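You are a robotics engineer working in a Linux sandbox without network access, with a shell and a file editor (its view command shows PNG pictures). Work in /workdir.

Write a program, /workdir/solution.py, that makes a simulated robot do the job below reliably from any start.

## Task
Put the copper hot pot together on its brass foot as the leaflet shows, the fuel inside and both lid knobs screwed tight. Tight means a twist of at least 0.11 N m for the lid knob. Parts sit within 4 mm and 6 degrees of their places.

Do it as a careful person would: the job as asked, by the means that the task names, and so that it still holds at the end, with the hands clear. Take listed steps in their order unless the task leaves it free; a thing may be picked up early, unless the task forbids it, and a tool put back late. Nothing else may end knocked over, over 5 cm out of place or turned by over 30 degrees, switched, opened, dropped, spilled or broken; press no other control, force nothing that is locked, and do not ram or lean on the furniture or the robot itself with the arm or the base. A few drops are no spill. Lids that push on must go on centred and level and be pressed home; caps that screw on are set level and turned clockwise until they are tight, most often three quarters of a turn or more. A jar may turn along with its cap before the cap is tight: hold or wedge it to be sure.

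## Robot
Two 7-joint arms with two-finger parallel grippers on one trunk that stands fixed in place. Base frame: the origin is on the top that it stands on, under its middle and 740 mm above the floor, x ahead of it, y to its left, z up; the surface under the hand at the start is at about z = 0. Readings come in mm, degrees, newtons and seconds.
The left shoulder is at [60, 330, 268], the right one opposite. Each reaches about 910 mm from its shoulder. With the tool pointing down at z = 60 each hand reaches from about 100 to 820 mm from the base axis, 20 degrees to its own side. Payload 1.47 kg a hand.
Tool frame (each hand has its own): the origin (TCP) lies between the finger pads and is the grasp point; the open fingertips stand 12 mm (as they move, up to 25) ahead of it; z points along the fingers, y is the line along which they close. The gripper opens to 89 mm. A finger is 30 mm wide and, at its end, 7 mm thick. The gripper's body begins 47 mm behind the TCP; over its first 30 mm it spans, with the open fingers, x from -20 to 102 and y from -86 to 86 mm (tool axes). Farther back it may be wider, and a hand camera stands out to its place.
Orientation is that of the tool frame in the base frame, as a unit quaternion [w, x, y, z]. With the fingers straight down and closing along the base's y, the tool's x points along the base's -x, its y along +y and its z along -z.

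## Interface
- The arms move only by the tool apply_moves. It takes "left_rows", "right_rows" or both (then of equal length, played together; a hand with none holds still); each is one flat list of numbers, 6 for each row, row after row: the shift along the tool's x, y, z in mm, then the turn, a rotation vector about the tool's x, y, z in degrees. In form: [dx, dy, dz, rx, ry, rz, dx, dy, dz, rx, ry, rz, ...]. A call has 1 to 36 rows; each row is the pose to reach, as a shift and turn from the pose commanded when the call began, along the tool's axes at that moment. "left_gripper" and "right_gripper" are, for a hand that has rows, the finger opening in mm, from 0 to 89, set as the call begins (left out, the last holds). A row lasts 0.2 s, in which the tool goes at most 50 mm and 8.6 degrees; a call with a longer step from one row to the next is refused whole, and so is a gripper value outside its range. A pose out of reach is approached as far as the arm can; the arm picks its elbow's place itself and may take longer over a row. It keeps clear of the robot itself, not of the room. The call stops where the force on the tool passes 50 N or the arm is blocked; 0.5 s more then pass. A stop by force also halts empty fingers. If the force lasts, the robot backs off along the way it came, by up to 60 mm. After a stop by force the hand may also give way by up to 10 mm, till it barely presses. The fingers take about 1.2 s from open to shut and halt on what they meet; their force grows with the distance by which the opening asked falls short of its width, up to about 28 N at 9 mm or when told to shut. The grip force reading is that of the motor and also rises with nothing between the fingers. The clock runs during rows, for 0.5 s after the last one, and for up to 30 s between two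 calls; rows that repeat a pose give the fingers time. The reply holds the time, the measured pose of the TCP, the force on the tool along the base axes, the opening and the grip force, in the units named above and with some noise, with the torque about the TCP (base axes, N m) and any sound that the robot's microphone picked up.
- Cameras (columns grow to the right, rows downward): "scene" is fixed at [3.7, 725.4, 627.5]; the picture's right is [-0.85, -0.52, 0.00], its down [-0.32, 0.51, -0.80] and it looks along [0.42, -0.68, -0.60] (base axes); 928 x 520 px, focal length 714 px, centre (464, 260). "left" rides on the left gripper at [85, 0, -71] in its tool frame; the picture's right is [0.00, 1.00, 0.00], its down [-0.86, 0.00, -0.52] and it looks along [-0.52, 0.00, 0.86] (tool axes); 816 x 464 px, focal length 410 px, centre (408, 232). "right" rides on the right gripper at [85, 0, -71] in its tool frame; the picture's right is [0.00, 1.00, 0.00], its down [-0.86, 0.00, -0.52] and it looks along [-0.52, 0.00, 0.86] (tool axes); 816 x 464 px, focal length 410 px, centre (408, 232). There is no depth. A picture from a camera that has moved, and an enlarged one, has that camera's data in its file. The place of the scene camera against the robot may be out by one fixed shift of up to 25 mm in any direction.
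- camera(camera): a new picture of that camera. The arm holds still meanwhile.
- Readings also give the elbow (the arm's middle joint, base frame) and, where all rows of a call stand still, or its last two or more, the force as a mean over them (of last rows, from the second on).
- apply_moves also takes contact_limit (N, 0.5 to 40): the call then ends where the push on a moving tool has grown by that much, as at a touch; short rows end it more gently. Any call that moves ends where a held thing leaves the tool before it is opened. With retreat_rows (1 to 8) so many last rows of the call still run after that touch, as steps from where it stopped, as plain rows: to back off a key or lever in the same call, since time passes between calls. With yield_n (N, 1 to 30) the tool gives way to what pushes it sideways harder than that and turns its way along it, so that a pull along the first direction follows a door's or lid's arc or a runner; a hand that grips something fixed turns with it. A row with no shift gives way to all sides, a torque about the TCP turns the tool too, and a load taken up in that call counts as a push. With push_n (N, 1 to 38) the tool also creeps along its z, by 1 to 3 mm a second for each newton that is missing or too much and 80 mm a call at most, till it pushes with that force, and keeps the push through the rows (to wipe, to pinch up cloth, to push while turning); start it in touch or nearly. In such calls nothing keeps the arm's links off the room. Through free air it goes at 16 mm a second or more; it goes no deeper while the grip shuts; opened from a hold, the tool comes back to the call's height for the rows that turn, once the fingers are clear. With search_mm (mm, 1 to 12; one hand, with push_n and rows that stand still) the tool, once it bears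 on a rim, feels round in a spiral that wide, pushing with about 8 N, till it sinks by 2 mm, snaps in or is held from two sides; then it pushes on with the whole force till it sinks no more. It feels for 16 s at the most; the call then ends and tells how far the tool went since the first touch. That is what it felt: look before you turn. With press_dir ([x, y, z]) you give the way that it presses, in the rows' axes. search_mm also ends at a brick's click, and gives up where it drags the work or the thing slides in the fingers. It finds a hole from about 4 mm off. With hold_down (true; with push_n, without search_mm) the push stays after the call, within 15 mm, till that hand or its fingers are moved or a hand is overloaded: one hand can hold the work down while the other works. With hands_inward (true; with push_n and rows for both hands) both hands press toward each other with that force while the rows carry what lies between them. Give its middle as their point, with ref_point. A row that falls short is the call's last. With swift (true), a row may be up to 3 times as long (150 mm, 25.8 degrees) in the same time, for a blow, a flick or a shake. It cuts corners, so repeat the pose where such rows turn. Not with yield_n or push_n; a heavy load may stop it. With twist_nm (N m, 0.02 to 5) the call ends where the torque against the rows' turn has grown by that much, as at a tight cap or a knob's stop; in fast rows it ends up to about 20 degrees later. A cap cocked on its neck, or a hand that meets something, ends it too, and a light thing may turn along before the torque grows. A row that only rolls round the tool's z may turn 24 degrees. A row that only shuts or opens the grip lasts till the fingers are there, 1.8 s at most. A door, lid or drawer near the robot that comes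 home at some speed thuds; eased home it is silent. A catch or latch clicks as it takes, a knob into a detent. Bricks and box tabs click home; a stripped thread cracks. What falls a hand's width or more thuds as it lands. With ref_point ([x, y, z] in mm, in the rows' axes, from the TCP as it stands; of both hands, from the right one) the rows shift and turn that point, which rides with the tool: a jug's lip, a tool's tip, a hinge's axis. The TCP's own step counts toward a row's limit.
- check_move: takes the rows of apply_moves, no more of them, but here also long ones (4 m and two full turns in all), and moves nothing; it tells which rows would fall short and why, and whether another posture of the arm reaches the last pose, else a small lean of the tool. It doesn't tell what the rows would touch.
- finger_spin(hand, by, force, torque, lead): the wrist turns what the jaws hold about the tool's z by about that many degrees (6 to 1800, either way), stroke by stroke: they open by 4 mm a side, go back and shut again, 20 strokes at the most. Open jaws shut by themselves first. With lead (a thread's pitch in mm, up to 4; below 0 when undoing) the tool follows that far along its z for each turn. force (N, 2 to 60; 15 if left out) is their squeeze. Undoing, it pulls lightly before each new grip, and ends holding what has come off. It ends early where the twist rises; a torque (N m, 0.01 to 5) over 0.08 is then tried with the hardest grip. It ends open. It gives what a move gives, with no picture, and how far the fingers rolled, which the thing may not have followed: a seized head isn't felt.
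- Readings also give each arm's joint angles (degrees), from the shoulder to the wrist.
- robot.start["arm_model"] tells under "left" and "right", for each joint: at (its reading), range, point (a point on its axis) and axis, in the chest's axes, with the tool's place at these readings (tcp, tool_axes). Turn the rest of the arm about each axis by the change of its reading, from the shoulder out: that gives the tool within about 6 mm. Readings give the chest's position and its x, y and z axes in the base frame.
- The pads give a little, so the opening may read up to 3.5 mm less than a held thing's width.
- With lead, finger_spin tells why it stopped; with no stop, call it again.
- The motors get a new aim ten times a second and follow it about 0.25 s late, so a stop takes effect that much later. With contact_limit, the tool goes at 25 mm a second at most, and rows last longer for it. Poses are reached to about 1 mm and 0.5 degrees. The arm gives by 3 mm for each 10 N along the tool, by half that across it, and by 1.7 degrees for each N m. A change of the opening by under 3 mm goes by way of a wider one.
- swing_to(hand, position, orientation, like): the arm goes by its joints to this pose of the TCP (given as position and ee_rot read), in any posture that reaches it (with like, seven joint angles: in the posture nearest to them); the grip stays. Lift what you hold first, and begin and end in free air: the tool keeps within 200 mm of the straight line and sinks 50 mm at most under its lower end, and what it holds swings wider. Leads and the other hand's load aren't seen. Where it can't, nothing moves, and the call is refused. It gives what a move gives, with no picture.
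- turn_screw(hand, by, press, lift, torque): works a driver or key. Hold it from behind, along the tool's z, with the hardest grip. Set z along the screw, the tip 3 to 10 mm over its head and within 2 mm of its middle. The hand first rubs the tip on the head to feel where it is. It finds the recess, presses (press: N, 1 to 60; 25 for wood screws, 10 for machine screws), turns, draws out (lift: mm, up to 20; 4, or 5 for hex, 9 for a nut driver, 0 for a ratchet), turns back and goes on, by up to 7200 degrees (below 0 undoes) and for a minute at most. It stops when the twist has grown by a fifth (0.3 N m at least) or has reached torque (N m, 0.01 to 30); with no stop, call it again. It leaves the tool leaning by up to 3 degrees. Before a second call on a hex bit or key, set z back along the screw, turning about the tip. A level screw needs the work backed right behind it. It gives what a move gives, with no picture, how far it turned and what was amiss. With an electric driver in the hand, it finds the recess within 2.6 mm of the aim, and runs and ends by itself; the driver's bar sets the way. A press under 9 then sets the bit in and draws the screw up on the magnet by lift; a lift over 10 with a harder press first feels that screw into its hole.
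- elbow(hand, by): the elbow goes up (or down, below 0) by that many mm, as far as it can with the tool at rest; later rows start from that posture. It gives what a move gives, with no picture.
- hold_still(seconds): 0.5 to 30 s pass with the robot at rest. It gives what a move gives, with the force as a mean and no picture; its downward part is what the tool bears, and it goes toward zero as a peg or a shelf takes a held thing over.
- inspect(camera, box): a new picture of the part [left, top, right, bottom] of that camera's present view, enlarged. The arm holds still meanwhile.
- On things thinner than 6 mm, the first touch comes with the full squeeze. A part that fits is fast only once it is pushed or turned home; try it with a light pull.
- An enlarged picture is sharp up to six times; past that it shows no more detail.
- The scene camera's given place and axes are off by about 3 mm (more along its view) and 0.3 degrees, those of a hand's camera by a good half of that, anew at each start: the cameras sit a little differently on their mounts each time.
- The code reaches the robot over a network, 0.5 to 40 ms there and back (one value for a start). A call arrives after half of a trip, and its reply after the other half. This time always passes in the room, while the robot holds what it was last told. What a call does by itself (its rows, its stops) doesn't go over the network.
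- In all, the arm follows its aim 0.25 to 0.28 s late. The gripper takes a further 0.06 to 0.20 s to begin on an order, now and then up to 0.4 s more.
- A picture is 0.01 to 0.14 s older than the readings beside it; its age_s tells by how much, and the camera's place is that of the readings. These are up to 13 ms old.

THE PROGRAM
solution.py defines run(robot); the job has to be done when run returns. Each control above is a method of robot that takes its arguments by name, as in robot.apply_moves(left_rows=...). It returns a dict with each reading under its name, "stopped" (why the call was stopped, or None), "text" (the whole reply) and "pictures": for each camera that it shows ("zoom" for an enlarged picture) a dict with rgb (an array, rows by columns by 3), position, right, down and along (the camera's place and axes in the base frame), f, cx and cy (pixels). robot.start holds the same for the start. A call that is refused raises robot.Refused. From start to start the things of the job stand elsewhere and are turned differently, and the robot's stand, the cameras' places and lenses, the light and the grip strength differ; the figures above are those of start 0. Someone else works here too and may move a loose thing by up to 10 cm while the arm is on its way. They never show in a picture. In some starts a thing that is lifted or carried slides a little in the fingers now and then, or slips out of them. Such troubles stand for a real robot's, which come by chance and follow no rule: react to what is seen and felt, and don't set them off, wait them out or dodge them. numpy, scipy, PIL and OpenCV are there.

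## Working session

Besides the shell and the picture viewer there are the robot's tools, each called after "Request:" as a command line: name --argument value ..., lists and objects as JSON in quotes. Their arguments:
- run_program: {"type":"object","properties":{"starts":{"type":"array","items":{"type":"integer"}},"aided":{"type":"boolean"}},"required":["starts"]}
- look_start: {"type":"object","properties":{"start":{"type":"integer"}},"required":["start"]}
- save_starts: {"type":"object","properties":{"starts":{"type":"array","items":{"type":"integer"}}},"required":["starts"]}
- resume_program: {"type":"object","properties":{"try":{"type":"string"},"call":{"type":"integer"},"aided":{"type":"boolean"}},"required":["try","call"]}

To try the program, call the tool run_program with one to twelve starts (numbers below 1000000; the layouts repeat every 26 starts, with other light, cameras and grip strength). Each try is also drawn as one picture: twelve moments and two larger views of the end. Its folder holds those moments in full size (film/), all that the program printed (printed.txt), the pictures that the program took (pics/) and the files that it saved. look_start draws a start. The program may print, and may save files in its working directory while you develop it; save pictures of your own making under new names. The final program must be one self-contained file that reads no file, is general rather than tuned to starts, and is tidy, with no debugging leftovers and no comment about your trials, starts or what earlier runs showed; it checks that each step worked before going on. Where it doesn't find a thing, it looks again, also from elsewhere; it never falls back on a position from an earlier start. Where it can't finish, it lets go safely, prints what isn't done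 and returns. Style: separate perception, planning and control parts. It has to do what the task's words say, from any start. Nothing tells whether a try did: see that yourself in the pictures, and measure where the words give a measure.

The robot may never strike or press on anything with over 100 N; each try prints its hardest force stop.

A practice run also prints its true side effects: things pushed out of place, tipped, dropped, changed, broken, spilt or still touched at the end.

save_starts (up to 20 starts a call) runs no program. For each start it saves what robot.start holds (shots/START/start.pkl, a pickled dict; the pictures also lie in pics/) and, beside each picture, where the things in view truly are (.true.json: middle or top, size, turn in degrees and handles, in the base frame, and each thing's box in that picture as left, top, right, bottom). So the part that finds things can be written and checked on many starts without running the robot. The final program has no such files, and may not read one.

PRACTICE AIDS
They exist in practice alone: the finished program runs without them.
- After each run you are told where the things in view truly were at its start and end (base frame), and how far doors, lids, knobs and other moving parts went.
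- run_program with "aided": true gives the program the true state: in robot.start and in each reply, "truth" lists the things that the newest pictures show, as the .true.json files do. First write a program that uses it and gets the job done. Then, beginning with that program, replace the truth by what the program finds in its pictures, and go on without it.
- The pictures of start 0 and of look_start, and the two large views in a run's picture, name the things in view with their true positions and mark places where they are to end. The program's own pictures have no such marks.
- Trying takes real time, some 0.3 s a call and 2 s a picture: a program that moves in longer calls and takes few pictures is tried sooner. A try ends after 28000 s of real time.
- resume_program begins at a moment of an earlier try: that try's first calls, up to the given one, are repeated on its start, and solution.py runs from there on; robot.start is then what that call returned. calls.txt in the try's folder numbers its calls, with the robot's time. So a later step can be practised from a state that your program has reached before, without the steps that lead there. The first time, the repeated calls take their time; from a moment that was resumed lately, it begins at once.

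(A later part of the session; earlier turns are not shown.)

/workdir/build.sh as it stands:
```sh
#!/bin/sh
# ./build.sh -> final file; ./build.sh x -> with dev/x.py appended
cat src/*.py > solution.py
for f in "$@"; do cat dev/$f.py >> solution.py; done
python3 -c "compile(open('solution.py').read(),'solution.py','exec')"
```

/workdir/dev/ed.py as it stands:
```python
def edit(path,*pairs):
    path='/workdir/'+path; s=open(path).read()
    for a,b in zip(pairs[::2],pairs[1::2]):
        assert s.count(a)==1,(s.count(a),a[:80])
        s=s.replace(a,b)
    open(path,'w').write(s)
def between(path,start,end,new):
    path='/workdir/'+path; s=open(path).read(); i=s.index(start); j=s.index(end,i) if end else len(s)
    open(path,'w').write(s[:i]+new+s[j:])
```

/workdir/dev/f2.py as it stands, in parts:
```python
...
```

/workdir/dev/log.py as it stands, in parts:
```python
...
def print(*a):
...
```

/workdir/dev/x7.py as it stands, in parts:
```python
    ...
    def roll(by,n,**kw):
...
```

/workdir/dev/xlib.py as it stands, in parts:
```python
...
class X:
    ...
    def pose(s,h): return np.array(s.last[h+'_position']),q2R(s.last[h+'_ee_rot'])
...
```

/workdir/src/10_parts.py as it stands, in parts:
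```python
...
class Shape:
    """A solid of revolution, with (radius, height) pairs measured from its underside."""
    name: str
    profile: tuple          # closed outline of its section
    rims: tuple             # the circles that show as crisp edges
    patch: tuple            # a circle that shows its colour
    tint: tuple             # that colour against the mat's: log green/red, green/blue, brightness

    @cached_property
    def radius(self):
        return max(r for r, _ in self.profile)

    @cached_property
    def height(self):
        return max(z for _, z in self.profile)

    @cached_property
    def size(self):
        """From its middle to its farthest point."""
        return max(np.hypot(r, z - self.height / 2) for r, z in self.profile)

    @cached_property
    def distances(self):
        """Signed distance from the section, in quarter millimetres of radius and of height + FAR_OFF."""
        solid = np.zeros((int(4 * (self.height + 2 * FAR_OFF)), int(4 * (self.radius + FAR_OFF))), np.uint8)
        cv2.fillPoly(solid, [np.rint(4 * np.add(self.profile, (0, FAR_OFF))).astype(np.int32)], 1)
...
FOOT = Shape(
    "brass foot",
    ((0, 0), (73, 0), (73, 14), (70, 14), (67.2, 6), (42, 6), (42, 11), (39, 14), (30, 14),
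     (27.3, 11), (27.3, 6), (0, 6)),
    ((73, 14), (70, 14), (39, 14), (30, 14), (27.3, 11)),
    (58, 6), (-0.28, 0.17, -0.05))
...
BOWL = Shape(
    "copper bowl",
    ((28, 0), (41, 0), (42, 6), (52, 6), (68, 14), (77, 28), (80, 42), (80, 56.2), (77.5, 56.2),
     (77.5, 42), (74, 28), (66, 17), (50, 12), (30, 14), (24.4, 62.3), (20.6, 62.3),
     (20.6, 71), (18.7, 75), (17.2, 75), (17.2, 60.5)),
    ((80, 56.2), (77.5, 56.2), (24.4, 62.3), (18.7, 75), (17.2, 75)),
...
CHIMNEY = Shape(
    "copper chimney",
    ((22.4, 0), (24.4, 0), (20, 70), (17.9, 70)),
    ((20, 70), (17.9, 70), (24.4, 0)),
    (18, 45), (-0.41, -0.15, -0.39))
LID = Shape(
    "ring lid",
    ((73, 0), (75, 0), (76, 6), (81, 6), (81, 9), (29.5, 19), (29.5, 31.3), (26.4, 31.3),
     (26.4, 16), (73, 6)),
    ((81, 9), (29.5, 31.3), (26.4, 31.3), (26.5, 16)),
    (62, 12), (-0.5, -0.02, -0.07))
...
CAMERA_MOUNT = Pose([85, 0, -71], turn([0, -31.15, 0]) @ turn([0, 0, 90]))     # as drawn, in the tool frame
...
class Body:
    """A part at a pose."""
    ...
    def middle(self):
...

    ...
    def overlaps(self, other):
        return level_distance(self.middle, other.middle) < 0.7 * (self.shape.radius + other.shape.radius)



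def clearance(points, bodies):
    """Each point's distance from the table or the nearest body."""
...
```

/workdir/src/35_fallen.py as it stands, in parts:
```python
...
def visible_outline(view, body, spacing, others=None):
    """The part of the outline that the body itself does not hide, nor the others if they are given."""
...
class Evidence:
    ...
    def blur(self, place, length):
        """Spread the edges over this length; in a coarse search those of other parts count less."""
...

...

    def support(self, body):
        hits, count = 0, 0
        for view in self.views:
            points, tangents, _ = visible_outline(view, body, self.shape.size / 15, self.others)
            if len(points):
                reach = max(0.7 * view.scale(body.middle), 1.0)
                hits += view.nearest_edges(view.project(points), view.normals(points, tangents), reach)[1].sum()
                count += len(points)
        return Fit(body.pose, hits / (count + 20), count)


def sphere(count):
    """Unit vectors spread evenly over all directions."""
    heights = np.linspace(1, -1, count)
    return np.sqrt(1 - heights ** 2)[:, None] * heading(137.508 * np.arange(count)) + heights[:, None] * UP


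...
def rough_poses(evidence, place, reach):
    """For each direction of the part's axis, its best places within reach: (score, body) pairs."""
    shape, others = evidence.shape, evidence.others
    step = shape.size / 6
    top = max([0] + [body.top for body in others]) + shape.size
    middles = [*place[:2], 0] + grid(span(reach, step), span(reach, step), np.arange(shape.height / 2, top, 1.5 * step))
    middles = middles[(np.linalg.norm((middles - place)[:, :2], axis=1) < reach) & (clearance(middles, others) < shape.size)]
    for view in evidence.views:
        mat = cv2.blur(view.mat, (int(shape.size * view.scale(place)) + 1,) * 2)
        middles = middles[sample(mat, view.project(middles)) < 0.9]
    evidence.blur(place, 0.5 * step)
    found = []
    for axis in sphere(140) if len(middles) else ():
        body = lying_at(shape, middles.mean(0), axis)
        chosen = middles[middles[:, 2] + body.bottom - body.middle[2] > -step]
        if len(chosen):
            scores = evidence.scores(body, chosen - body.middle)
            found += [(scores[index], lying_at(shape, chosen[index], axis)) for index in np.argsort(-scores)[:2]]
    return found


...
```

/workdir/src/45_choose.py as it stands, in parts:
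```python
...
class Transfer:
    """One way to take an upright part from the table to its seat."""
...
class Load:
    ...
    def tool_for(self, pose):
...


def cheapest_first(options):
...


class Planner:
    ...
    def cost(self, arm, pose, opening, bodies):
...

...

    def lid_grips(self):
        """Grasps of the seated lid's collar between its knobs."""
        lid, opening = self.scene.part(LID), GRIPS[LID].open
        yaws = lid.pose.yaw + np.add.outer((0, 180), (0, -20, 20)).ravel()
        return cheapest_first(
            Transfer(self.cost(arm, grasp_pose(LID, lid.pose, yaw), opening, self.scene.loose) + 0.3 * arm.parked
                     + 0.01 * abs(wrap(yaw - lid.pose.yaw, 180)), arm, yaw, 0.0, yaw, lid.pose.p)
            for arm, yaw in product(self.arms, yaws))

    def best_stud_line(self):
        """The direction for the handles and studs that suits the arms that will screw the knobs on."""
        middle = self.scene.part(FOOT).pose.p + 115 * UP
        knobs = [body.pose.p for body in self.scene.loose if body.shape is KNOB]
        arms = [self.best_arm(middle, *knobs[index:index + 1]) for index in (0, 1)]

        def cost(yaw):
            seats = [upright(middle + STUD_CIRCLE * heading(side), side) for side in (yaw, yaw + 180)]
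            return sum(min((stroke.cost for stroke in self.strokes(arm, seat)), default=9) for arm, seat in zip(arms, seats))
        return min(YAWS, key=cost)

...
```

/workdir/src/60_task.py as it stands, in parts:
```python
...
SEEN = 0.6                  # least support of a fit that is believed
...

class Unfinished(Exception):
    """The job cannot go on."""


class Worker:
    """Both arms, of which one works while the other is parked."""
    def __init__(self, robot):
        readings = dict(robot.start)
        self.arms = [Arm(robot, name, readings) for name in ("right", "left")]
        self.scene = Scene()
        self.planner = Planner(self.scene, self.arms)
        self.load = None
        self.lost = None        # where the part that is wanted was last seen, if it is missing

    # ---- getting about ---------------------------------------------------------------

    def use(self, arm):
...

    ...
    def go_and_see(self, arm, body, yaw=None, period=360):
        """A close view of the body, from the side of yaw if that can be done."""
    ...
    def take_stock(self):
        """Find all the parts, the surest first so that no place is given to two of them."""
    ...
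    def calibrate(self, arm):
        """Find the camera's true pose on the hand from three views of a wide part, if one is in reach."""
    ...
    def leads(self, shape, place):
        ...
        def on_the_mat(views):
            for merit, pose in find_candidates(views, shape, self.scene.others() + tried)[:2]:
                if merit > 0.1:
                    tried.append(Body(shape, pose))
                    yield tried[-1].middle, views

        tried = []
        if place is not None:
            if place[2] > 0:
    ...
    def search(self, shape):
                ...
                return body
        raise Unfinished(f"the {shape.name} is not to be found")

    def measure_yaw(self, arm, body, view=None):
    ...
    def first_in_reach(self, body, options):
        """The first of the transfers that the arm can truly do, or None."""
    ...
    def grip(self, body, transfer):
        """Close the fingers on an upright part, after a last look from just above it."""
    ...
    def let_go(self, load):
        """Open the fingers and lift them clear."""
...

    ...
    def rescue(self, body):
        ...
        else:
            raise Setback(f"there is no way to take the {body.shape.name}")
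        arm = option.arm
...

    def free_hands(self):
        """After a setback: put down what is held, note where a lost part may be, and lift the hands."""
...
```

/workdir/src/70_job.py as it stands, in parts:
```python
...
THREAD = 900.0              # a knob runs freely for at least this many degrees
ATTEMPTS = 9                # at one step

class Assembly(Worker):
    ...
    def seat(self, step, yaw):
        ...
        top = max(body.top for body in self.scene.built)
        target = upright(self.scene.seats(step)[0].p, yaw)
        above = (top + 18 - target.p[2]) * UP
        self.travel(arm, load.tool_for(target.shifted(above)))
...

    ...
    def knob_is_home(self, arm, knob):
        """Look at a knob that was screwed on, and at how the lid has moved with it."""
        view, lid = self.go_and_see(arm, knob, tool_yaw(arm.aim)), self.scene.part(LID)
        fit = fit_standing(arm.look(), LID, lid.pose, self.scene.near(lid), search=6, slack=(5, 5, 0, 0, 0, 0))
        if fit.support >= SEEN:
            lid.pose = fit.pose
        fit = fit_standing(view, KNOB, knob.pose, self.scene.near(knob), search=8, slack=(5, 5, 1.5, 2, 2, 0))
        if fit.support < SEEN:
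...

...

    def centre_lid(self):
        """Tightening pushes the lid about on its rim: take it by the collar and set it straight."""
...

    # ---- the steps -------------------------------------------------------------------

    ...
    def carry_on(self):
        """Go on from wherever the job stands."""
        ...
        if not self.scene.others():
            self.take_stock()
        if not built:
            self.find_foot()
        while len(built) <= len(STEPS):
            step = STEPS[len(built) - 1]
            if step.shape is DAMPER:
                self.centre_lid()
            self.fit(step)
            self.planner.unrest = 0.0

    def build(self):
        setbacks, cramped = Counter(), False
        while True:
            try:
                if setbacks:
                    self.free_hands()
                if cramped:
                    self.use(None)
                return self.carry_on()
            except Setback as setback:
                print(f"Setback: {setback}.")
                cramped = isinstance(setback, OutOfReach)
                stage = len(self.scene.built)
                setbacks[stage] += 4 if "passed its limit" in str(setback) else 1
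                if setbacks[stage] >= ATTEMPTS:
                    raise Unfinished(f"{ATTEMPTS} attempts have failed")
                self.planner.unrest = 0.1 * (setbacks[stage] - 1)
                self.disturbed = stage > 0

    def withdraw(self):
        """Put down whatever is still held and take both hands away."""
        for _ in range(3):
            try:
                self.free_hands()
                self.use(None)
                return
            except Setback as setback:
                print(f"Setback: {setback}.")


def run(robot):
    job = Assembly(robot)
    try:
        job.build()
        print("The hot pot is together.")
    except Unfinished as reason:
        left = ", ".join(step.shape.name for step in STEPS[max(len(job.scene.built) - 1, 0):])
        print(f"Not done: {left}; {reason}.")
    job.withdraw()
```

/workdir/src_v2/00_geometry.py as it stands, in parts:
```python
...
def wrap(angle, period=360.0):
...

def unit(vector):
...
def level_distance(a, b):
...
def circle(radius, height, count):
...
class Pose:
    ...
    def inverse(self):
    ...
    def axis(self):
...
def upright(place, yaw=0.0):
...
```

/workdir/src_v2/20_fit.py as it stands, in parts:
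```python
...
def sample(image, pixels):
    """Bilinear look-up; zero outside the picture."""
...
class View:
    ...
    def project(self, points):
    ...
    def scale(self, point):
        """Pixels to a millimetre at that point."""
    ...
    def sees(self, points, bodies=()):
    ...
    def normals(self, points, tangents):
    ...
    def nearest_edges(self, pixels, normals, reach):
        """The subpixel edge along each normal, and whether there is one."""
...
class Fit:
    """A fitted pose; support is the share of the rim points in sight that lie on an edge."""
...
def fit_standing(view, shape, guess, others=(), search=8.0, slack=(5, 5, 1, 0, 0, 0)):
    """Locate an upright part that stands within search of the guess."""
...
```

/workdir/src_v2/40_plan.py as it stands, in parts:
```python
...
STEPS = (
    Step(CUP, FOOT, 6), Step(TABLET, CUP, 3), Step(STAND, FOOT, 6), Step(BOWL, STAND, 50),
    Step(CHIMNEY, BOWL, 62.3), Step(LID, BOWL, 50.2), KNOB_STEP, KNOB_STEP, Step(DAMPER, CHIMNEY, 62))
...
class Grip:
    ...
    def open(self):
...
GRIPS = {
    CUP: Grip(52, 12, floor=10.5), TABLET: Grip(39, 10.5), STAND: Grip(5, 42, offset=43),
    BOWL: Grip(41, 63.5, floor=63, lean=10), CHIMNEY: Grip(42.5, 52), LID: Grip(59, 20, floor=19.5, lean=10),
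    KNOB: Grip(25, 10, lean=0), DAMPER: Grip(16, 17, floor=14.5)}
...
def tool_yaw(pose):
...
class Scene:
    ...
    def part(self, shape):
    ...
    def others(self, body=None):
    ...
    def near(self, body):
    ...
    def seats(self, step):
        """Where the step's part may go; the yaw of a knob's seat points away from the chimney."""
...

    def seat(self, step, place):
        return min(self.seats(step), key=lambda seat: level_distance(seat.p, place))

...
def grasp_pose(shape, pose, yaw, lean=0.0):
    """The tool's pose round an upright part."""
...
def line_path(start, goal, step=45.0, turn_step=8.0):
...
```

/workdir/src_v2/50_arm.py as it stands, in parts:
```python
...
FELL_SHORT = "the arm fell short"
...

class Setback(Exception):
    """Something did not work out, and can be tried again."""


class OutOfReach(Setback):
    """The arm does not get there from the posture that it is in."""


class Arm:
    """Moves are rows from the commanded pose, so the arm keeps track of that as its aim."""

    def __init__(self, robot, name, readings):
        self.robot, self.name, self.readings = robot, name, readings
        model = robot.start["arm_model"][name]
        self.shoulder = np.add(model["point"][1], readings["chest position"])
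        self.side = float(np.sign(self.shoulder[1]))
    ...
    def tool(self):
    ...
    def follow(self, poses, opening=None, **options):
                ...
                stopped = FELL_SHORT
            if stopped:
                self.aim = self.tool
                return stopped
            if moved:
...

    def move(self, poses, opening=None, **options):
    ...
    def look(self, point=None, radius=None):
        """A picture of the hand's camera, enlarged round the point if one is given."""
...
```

```bash
cd /workdir && cat > /tmp/e10.py <<'EOF'
exec(open('/workdir/dev/ed.py').read())
edit('src/10_parts.py','''    @cached_property
    def reversible''','''    @cached_property
    def faces(self):
        """Points on the middles of its faces, as many as their areas call for."""
        corners = np.array(self.profile, float)
        sides = np.roll(corners, -1, 0) - corners
        return np.concatenate([circle(r, z, int(150 * r * length / self.size ** 2) + 1)
                               for (r, z), length in zip(corners + sides / 2, np.linalg.norm(sides, axis=1))])

    @cached_property
    def reversible''','''other.shape.radius)



def''','''other.shape.radius)


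def''')
between('src/35_fallen.py','    def support(','def sphere','''    def support(self, body):
        """The share of the outline that lies on edges; less if the part's colour is not there."""
        hits, count, tints = 0, 0, []
        faces = body.pose(self.shape.faces)
        for view in self.views:
            points, tangents, _ = visible_outline(view, body, self.shape.size / 15, self.others)
            if len(points):
                reach = max(0.7 * view.scale(body.middle), 1.0)
                hits += view.nearest_edges(view.project(points), view.normals(points, tangents), reach)[1].sum()
                count += len(points)
            tints += list(sample(view.tint, view.project(faces))[view.sees(faces, [body, *self.others])])
        off_colour = np.linalg.norm((np.median(tints, 0) - self.shape.tint)[:2]) if tints else 1
        return Fit(body.pose, hits / (count + 20) * np.interp(off_colour, (0.25, 0.45), (1, 0)), count)


''')
edit('src/35_fallen.py','''    for view in evidence.views:
        mat = cv2.blur(view.mat, (int(shape.size * view.scale(place)) + 1,) * 2)
        middles = middles[sample(mat, view.project(middles)) < 0.9]
''','''    bare, alike = 0, 0
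    for view in evidence.views:
        window, pixels = (int(shape.size * view.scale(place)) + 1,) * 2, view.project(middles)
        colour = np.exp(-0.5 * (((view.tint - shape.tint) / (0.25, 0.2, 0.5)) ** 2).sum(2)).astype(np.float32)
        bare = np.maximum(bare, sample(cv2.blur(view.mat, window), pixels))
        alike = np.maximum(alike, sample(cv2.blur(colour, window), pixels))
    middles = middles[(bare < 0.9) & (alike > 0.2)]
''')
edit('src/40_plan.py','''    def seat(self, step, place):''','''    def target(self, step):
        """The seat, drawn a little toward the foot's axis so that errors do not add up."""
        seat = self.seats(step)[0].p
        inward = (self.part(FOOT).pose.p - seat) * (1, 1, 0)
        return seat + unit(inward) * min(0.6 * np.linalg.norm(inward), 0.8)

    def seat(self, step, place):''')
between('src/45_choose.py','    def lid_grips','    def best_stud_line','''    def grips_on_pot(self, body):
        """Grasps of the chimney or the lid's collar, between the knobs."""
        studs, opening = self.scene.part(LID).pose.yaw, GRIPS[body.shape].open
        yaws = studs + np.add.outer((0, 180), (0, -20, 20)).ravel()
        return cheapest_first(
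            Transfer(self.cost(arm, grasp_pose(body.shape, body.pose, yaw), opening, self.scene.loose) + 0.3 * arm.parked
                     + 0.01 * abs(wrap(yaw - studs, 180)), arm, yaw, 0.0, yaw, body.pose.p)
            for arm, yaw in product(self.arms, yaws))

''')
between('src/70_job.py','    def centre_lid','    # ---- the steps','''    def straighten(self, body, play):
        """Tightening pushes the bowl and the lid about: take the chimney or the lid and set it in the middle."""
        foot, knobs = self.scene.part(FOOT).pose.p, self.scene.knobs()
        for _ in range(3):
            twist = wrap(self.scene.part(BOWL).pose.yaw - body.pose.yaw, 180) if body.shape is LID else 0.0
            if level_distance(body.pose.p, foot) < play and abs(twist) < 2.5:
                return
            transfer = self.first_in_reach(body, self.planner.grips_on_pot(body))
            if not transfer:
                break
            arm = transfer.arm
            self.calibrate(arm)
            load = self.grip(body, transfer)
            centred = upright([*foot[:2], body.pose.p[2]], body.pose.yaw + twist)
            arm.move(line_path(arm.aim, load.tool_for(centred), 1.0, 1.0))
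            self.let_go(load)
            for moved in (*knobs, body) if body.shape is LID else (body,):
                moved.pose = centred @ body.pose.inverse() @ moved.pose
            self.knob_is_home(arm, min(knobs, key=lambda knob: level_distance(knob.pose.p, arm.tool(CAMERA_MOUNT.p))))
        print(f"The {body.shape.name} stays {level_distance(body.pose.p, foot):.1f} mm off the foot's axis.")

''')
edit('src/70_job.py','''                self.centre_lid()
''','''                self.straighten(self.scene.part(CHIMNEY), 2.6)
                self.straighten(self.scene.part(LID), 2.3)
''',
'''        """Look at a knob that was screwed on, and at how the lid has moved with it."""
        view, lid = self.go_and_see(arm, knob, tool_yaw(arm.aim)), self.scene.part(LID)
        fit = fit_standing(arm.look(), LID, lid.pose, self.scene.near(lid), search=6, slack=(5, 5, 0, 0, 0, 0))
        if fit.support >= SEEN:
            lid.pose = fit.pose
''','''        """Look at a knob that was screwed on, and at how the lid and the chimney have moved with it."""
        view, whole, lid = self.go_and_see(arm, knob, tool_yaw(arm.aim)), arm.look(), self.scene.part(LID)
        for body in (lid, self.scene.part(CHIMNEY)):
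            fit = fit_standing(whole, body.shape, body.pose, self.scene.near(body), search=6, slack=(5, 5, 0, 0, 0, 0))
            if fit.support >= SEEN:
                body.pose = fit.pose
''',
'''        target = upright(self.scene.seats(step)[0].p, yaw)
        above''','''        target = upright(self.scene.target(step), yaw)
        above''',
'''            target = upright(self.scene.seats(step)[0].p, yaw)
            goal''','''            target = upright(self.scene.target(step), yaw)
            goal''',
'''            self.take_stock()
''','''            self.take_stock()
            for arm in self.arms[::-1]:
                self.calibrate(arm)
''')
edit('src/60_task.py','''if it is missing
''','''if it is missing
        self.tried = []         # where it has been looked for in vain
''','''self.scene.others() + tried)[:2]:
                if merit > 0.1:
                    tried.append(Body(shape, pose))
                    yield tried[-1].middle, views

        tried = []
''','''self.scene.others() + self.tried)[:2]:
                if merit > 0.1:
                    self.tried.append(Body(shape, pose))
                    yield self.tried[-1].middle, views

''','''                self.lost = None
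''','''                self.lost, self.tried = None, []
''')
EOF
python3 /tmp/e10.py; ./build.sh log; grep -n "def sample" -A6 src/20_fit.py | head -9
(python3 dev/f2.py 022_start205:0,1,5 021_start137:0 020_start107:0 020_start106:0 022_start200:1,4,7 022_start201:4 > /tmp/o1 &  python3 dev/f2.py 022_start203:0,2,4,6,7 022_start204:0,2,6 018_start4:0,1,2 018_start20:1 > /tmp/o2; wait); cat /tmp/o1 /tmp/o2 | sed 's/\.  */ /g; s/\.\]/]/g'
```

```text
5:def sample(image, pixels):
6-    """Bilinear look-up; zero outside the picture."""
7-    count = pixels.size // 2
8-    table = np.resize((pixels - 0.5).astype(np.float32), (count // 1024 + 1, 1024, 2))
9-    values = cv2.remap(image, table, None, cv2.INTER_LINEAR).reshape(-1, *image.shape[2:])
10-    return values[:count].reshape(pixels.shape[:-1] + image.shape[2:])
11-
Still running in the background as job /tmp/bash_jobs.1000/533fce2978e4 (pid 6078).
```

```bash
cat /tmp/o1 /tmp/o2 | sed 's/\.  */ /g; s/\.\]/]/g'; top -bn1 | head -12 | tail -7 | cut -c1-110
```

```text
start205 0 tablet old [192 66 16] 34 0.54 new [205 54 46] 38 0.00 t6
start205 1 tablet old [191 78 10] 10 0.69 new [191 75 8] 2 0.00 t5
start205 5 tablet old [189 77 11] 7 0.72 new [211 71 57] 68 0.00 t5
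start137 0 el cup old [297 70 19] 180 0.86 new [297 70 17] 1 0.91 t9
start107 0 ng lid old [223 381 16] 8 0.17 new [222 383 121] 1 0.75 t27
start106 0 tablet old [245 370 38] 3 0.75 new [245 370 38] 3 0.71 t8
start200 1 r bowl old [259 197 93] 0 0.79 new [259 197 93] 0 0.78 t20
start200 4 himney old [298 175 133] 35 0.75 new [298 175 133] 35 0.77 t27
start200 7 damper old [260 196 197] 1 0.82 new [260 196 197] 1 0.81 t237
start203 0  stand old [327 132 36] 9 0.95 new [327 132 36] 9 0.94 t4
start203 2 ng lid old [225 74 122] 1 0.80 new [225 74 122] 0 0.82 t25
start203 4 d knob old [312 -3 13] 179 0.92 new [312 -3 13] 179 0.92 t10
start203 6 damper old [290 -19 16] 179 0.79 new [290 -19 16] 180 0.79 t13
start203 7 damper old [409 -66 15] 126 0.80 new [409 -66 15] 125 0.80 t11
start204 0 tablet old [294 62 20] 17 0.93 new [294 62 20] 17 0.93 t5
start204 2 r bowl old [251 162 70] 51 0.73 new [251 162 70] 50 0.72 t20
start204 6 d knob old [430 58 13] 179 0.90 new [430 58 13] 179 0.90 t8
start4 0 el cup old [298 146 27] 90 0.91 new [298 146 27] 90 0.90 t7
start4 1  stand old [280 113 38] 12 0.94 new [280 112 38] 12 0.93 t6
start4 2 himney old [381 118 23] 94 0.82 new [381 118 23] 94 0.83 t6
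start20 1 ng lid old [276 220 14] 179 0.53 new [276 220 15] 179 0.58 t11

  PID USER      PR  NI    VIRT    RES    SHR S  %CPU  %MEM     TIME+ COMMAND
 6089 agent     20   0 1158444 580500  56032 R 101.7  14.2  10:03.25 python3.13
    1 root      10 -10   62940  11964   9120 S   0.0   0.3   1:12.09 process_a+
    2 root      20   0       0      0      0 S   0.0   0.0   0:00.01 kthreadd
    3 root      20   0       0      0      0 S   0.0   0.0   0:00.00 pool_work+
    4 root       0 -20       0      0      0 I   0.0   0.0   0:00.00 kworker/R+
```

```bash
cd /workdir && kill -- -$(cat /tmp/bash_jobs.1000/533fce2978e4/pid); cat > /tmp/e11.py <<'EOF'
exec(open('/workdir/dev/ed.py').read())
edit('src/35_fallen.py','''        alike = np.maximum(alike, sample(cv2.blur(colour, window), pixels))
    middles = middles[(bare < 0.9) & (alike > 0.2)]
''','''        alike += sample(cv2.blur(colour, window), pixels) / len(evidence.views)
    middles = middles[[index for index in np.argsort(-alike * (bare < 0.9))[:6000] if bare[index] < 0.9 and alike[index] > 0.1]]
''','''        colour = np.exp(-0.5 * (((view.tint - shape.tint) / (0.25, 0.2, 0.5)) ** 2).sum(2)).astype(np.float32)
''','''        colour = np.exp(-0.5 * (((view.tint - shape.tint) / (0.22, 0.15, 0.4)) ** 2).sum(2)).astype(np.float32)
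''')
EOF
python3 /tmp/e11.py; ./build.sh log
(timeout 500 python3 dev/f2.py 022_start200:1,4,7 022_start201:4 020_start107:0 020_start106:0 > /tmp/o1 &  timeout 500 python3 dev/f2.py 022_start203:0,2,4,6 022_start204:2,4 022_start207:0,2,5 018_start4:0 > /tmp/o2; wait); cat /tmp/o1 /tmp/o2 | sed 's/\.  */ /g; s/\.\]/]/g'
```

```text
start200 1 r bowl old [259 197 93] 0 0.79 new [259 197 93] 0 0.78 t18
start200 4 himney old [298 175 133] 35 0.75 new [298 175 133] 35 0.77 t24
start200 7 damper old [260 196 197] 1 0.82 new [260 196 197] 1 0.81 t46
start201 4 d knob old [275 114 129] 2 0.49 new [275 114 129] 1 0.49 t37
start107 0 ng lid old [223 381 16] 8 0.17 new [222 383 121] 1 0.75 t25
start106 0 tablet old [245 370 38] 3 0.75 new [245 370 38] 3 0.71 t7
start203 0  stand old [327 132 36] 9 0.95 new [327 132 36] 9 0.94 t4
start203 2 ng lid old [225 74 122] 1 0.80 new [225 74 122] 1 0.81 t19
start203 4 d knob old [312 -3 13] 179 0.92 new [312 -3 13] 179 0.92 t10
start203 6 damper old [290 -19 16] 179 0.79 new [290 -19 16] 180 0.79 t12
start204 2 r bowl old [251 162 70] 51 0.73 new [251 162 70] 50 0.72 t20
start204 4 himney old [283 58 134] 35 0.80 new [283 58 134] 34 0.80 t25
start207 0 tablet old [326 175 23] 0 0.85 new [326 175 23] 0 0.86 t6
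start207 2 himney old [332 99 41] 20 0.90 new [332 99 41] 20 0.87 t8
start207 5 d knob old [307 229 131] 1 0.75 new [307 229 131] 2 0.74 t37
start4 0 el cup old [298 146 27] 90 0.91 new [298 146 27] 90 0.90 t7
```

```bash
cd /workdir && cat > /tmp/e12.py <<'EOF'
exec(open('/workdir/dev/ed.py').read())
between('src/50_arm.py','class Setback','class Arm','''class Setback(Exception):
    """Something did not work out, and can be tried again."""
    attempts = 1            # how many of a step's attempts it uses up


class OutOfReach(Setback):
    """The arm does not get there from the posture that it is in."""


class Grave(Setback):
    """Something that should not be tried often: a search in vain, or a move that ran into something."""
    attempts = 4


''')
edit('src/50_arm.py','''        if stopped:
            raise (OutOfReach if stopped == FELL_SHORT else Setback)(stopped)
''','''        if stopped == FELL_SHORT:
            raise OutOfReach(stopped)
        if stopped:
            raise Grave(stopped) if "passed its limit" in stopped else Setback(stopped)
''')
edit('src/60_task.py','''        raise Unfinished(f"the {shape.name} is not to be found")
''','''        self.tried = []
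        raise Grave(f"the {shape.name} is not to be found")
''','''class Unfinished(Exception):
    """The job cannot go on."""


''','','''raise Setback(f"there is no way to take''','''raise Grave(f"there is no way to take''')
between('src/70_job.py','    def build(self)',None,'''    def build(self):
        """Work till the pot is together or a step has used up its attempts; returns what stopped it, or None."""
        used, setback = Counter(), None
        while max(used.values(), default=0) < ATTEMPTS:
            try:
                if setback:
                    self.free_hands()
                if isinstance(setback, OutOfReach):
                    self.use(None)
                self.carry_on()
                return None
            except Setback as trouble:
                print(f"Setback: {trouble}.")
                setback, stage = trouble, len(self.scene.built)
                used[stage] += setback.attempts
                self.planner.unrest = min(0.1 * (used[stage] - 1), 0.8)
                self.disturbed = stage > 0
        return setback

    def withdraw(self):
        """Put down whatever is still held and take both hands away."""
        for _ in range(3):
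            try:
                self.free_hands()
                self.use(None)
                return
            except Setback as setback:
                print(f"Setback: {setback}.")


def run(robot):
    job = Assembly(robot)
    setback = job.build()
    job.withdraw()
    if setback:
        left = ", ".join(step.shape.name for step in STEPS[max(len(job.scene.built) - 1, 0):])
        print(f"Not done: {left}. Given up because {setback}.")
    else:
        print("The hot pot is together.")
''')
edit('src/70_job.py','ATTEMPTS = 9 ','ATTEMPTS = 14')
EOF
python3 /tmp/e12.py; grep -h "passed its limit" runs/*/trace.txt | head -1 | cut -c1-250; ./build.sh log
```

```text
[ 456.1]   mv r 36 {'right_gripper': 89.0} -> [ 583.2 -317.7  310.5] yaw -4 J7 -3 w 88.9 F [-0.4, 1.4, -0.2] Tz -0.01 stopped in row 23 (right hand): the force on the tool passed its limit at 54 N (the readings are from after the stop); the commanded
```

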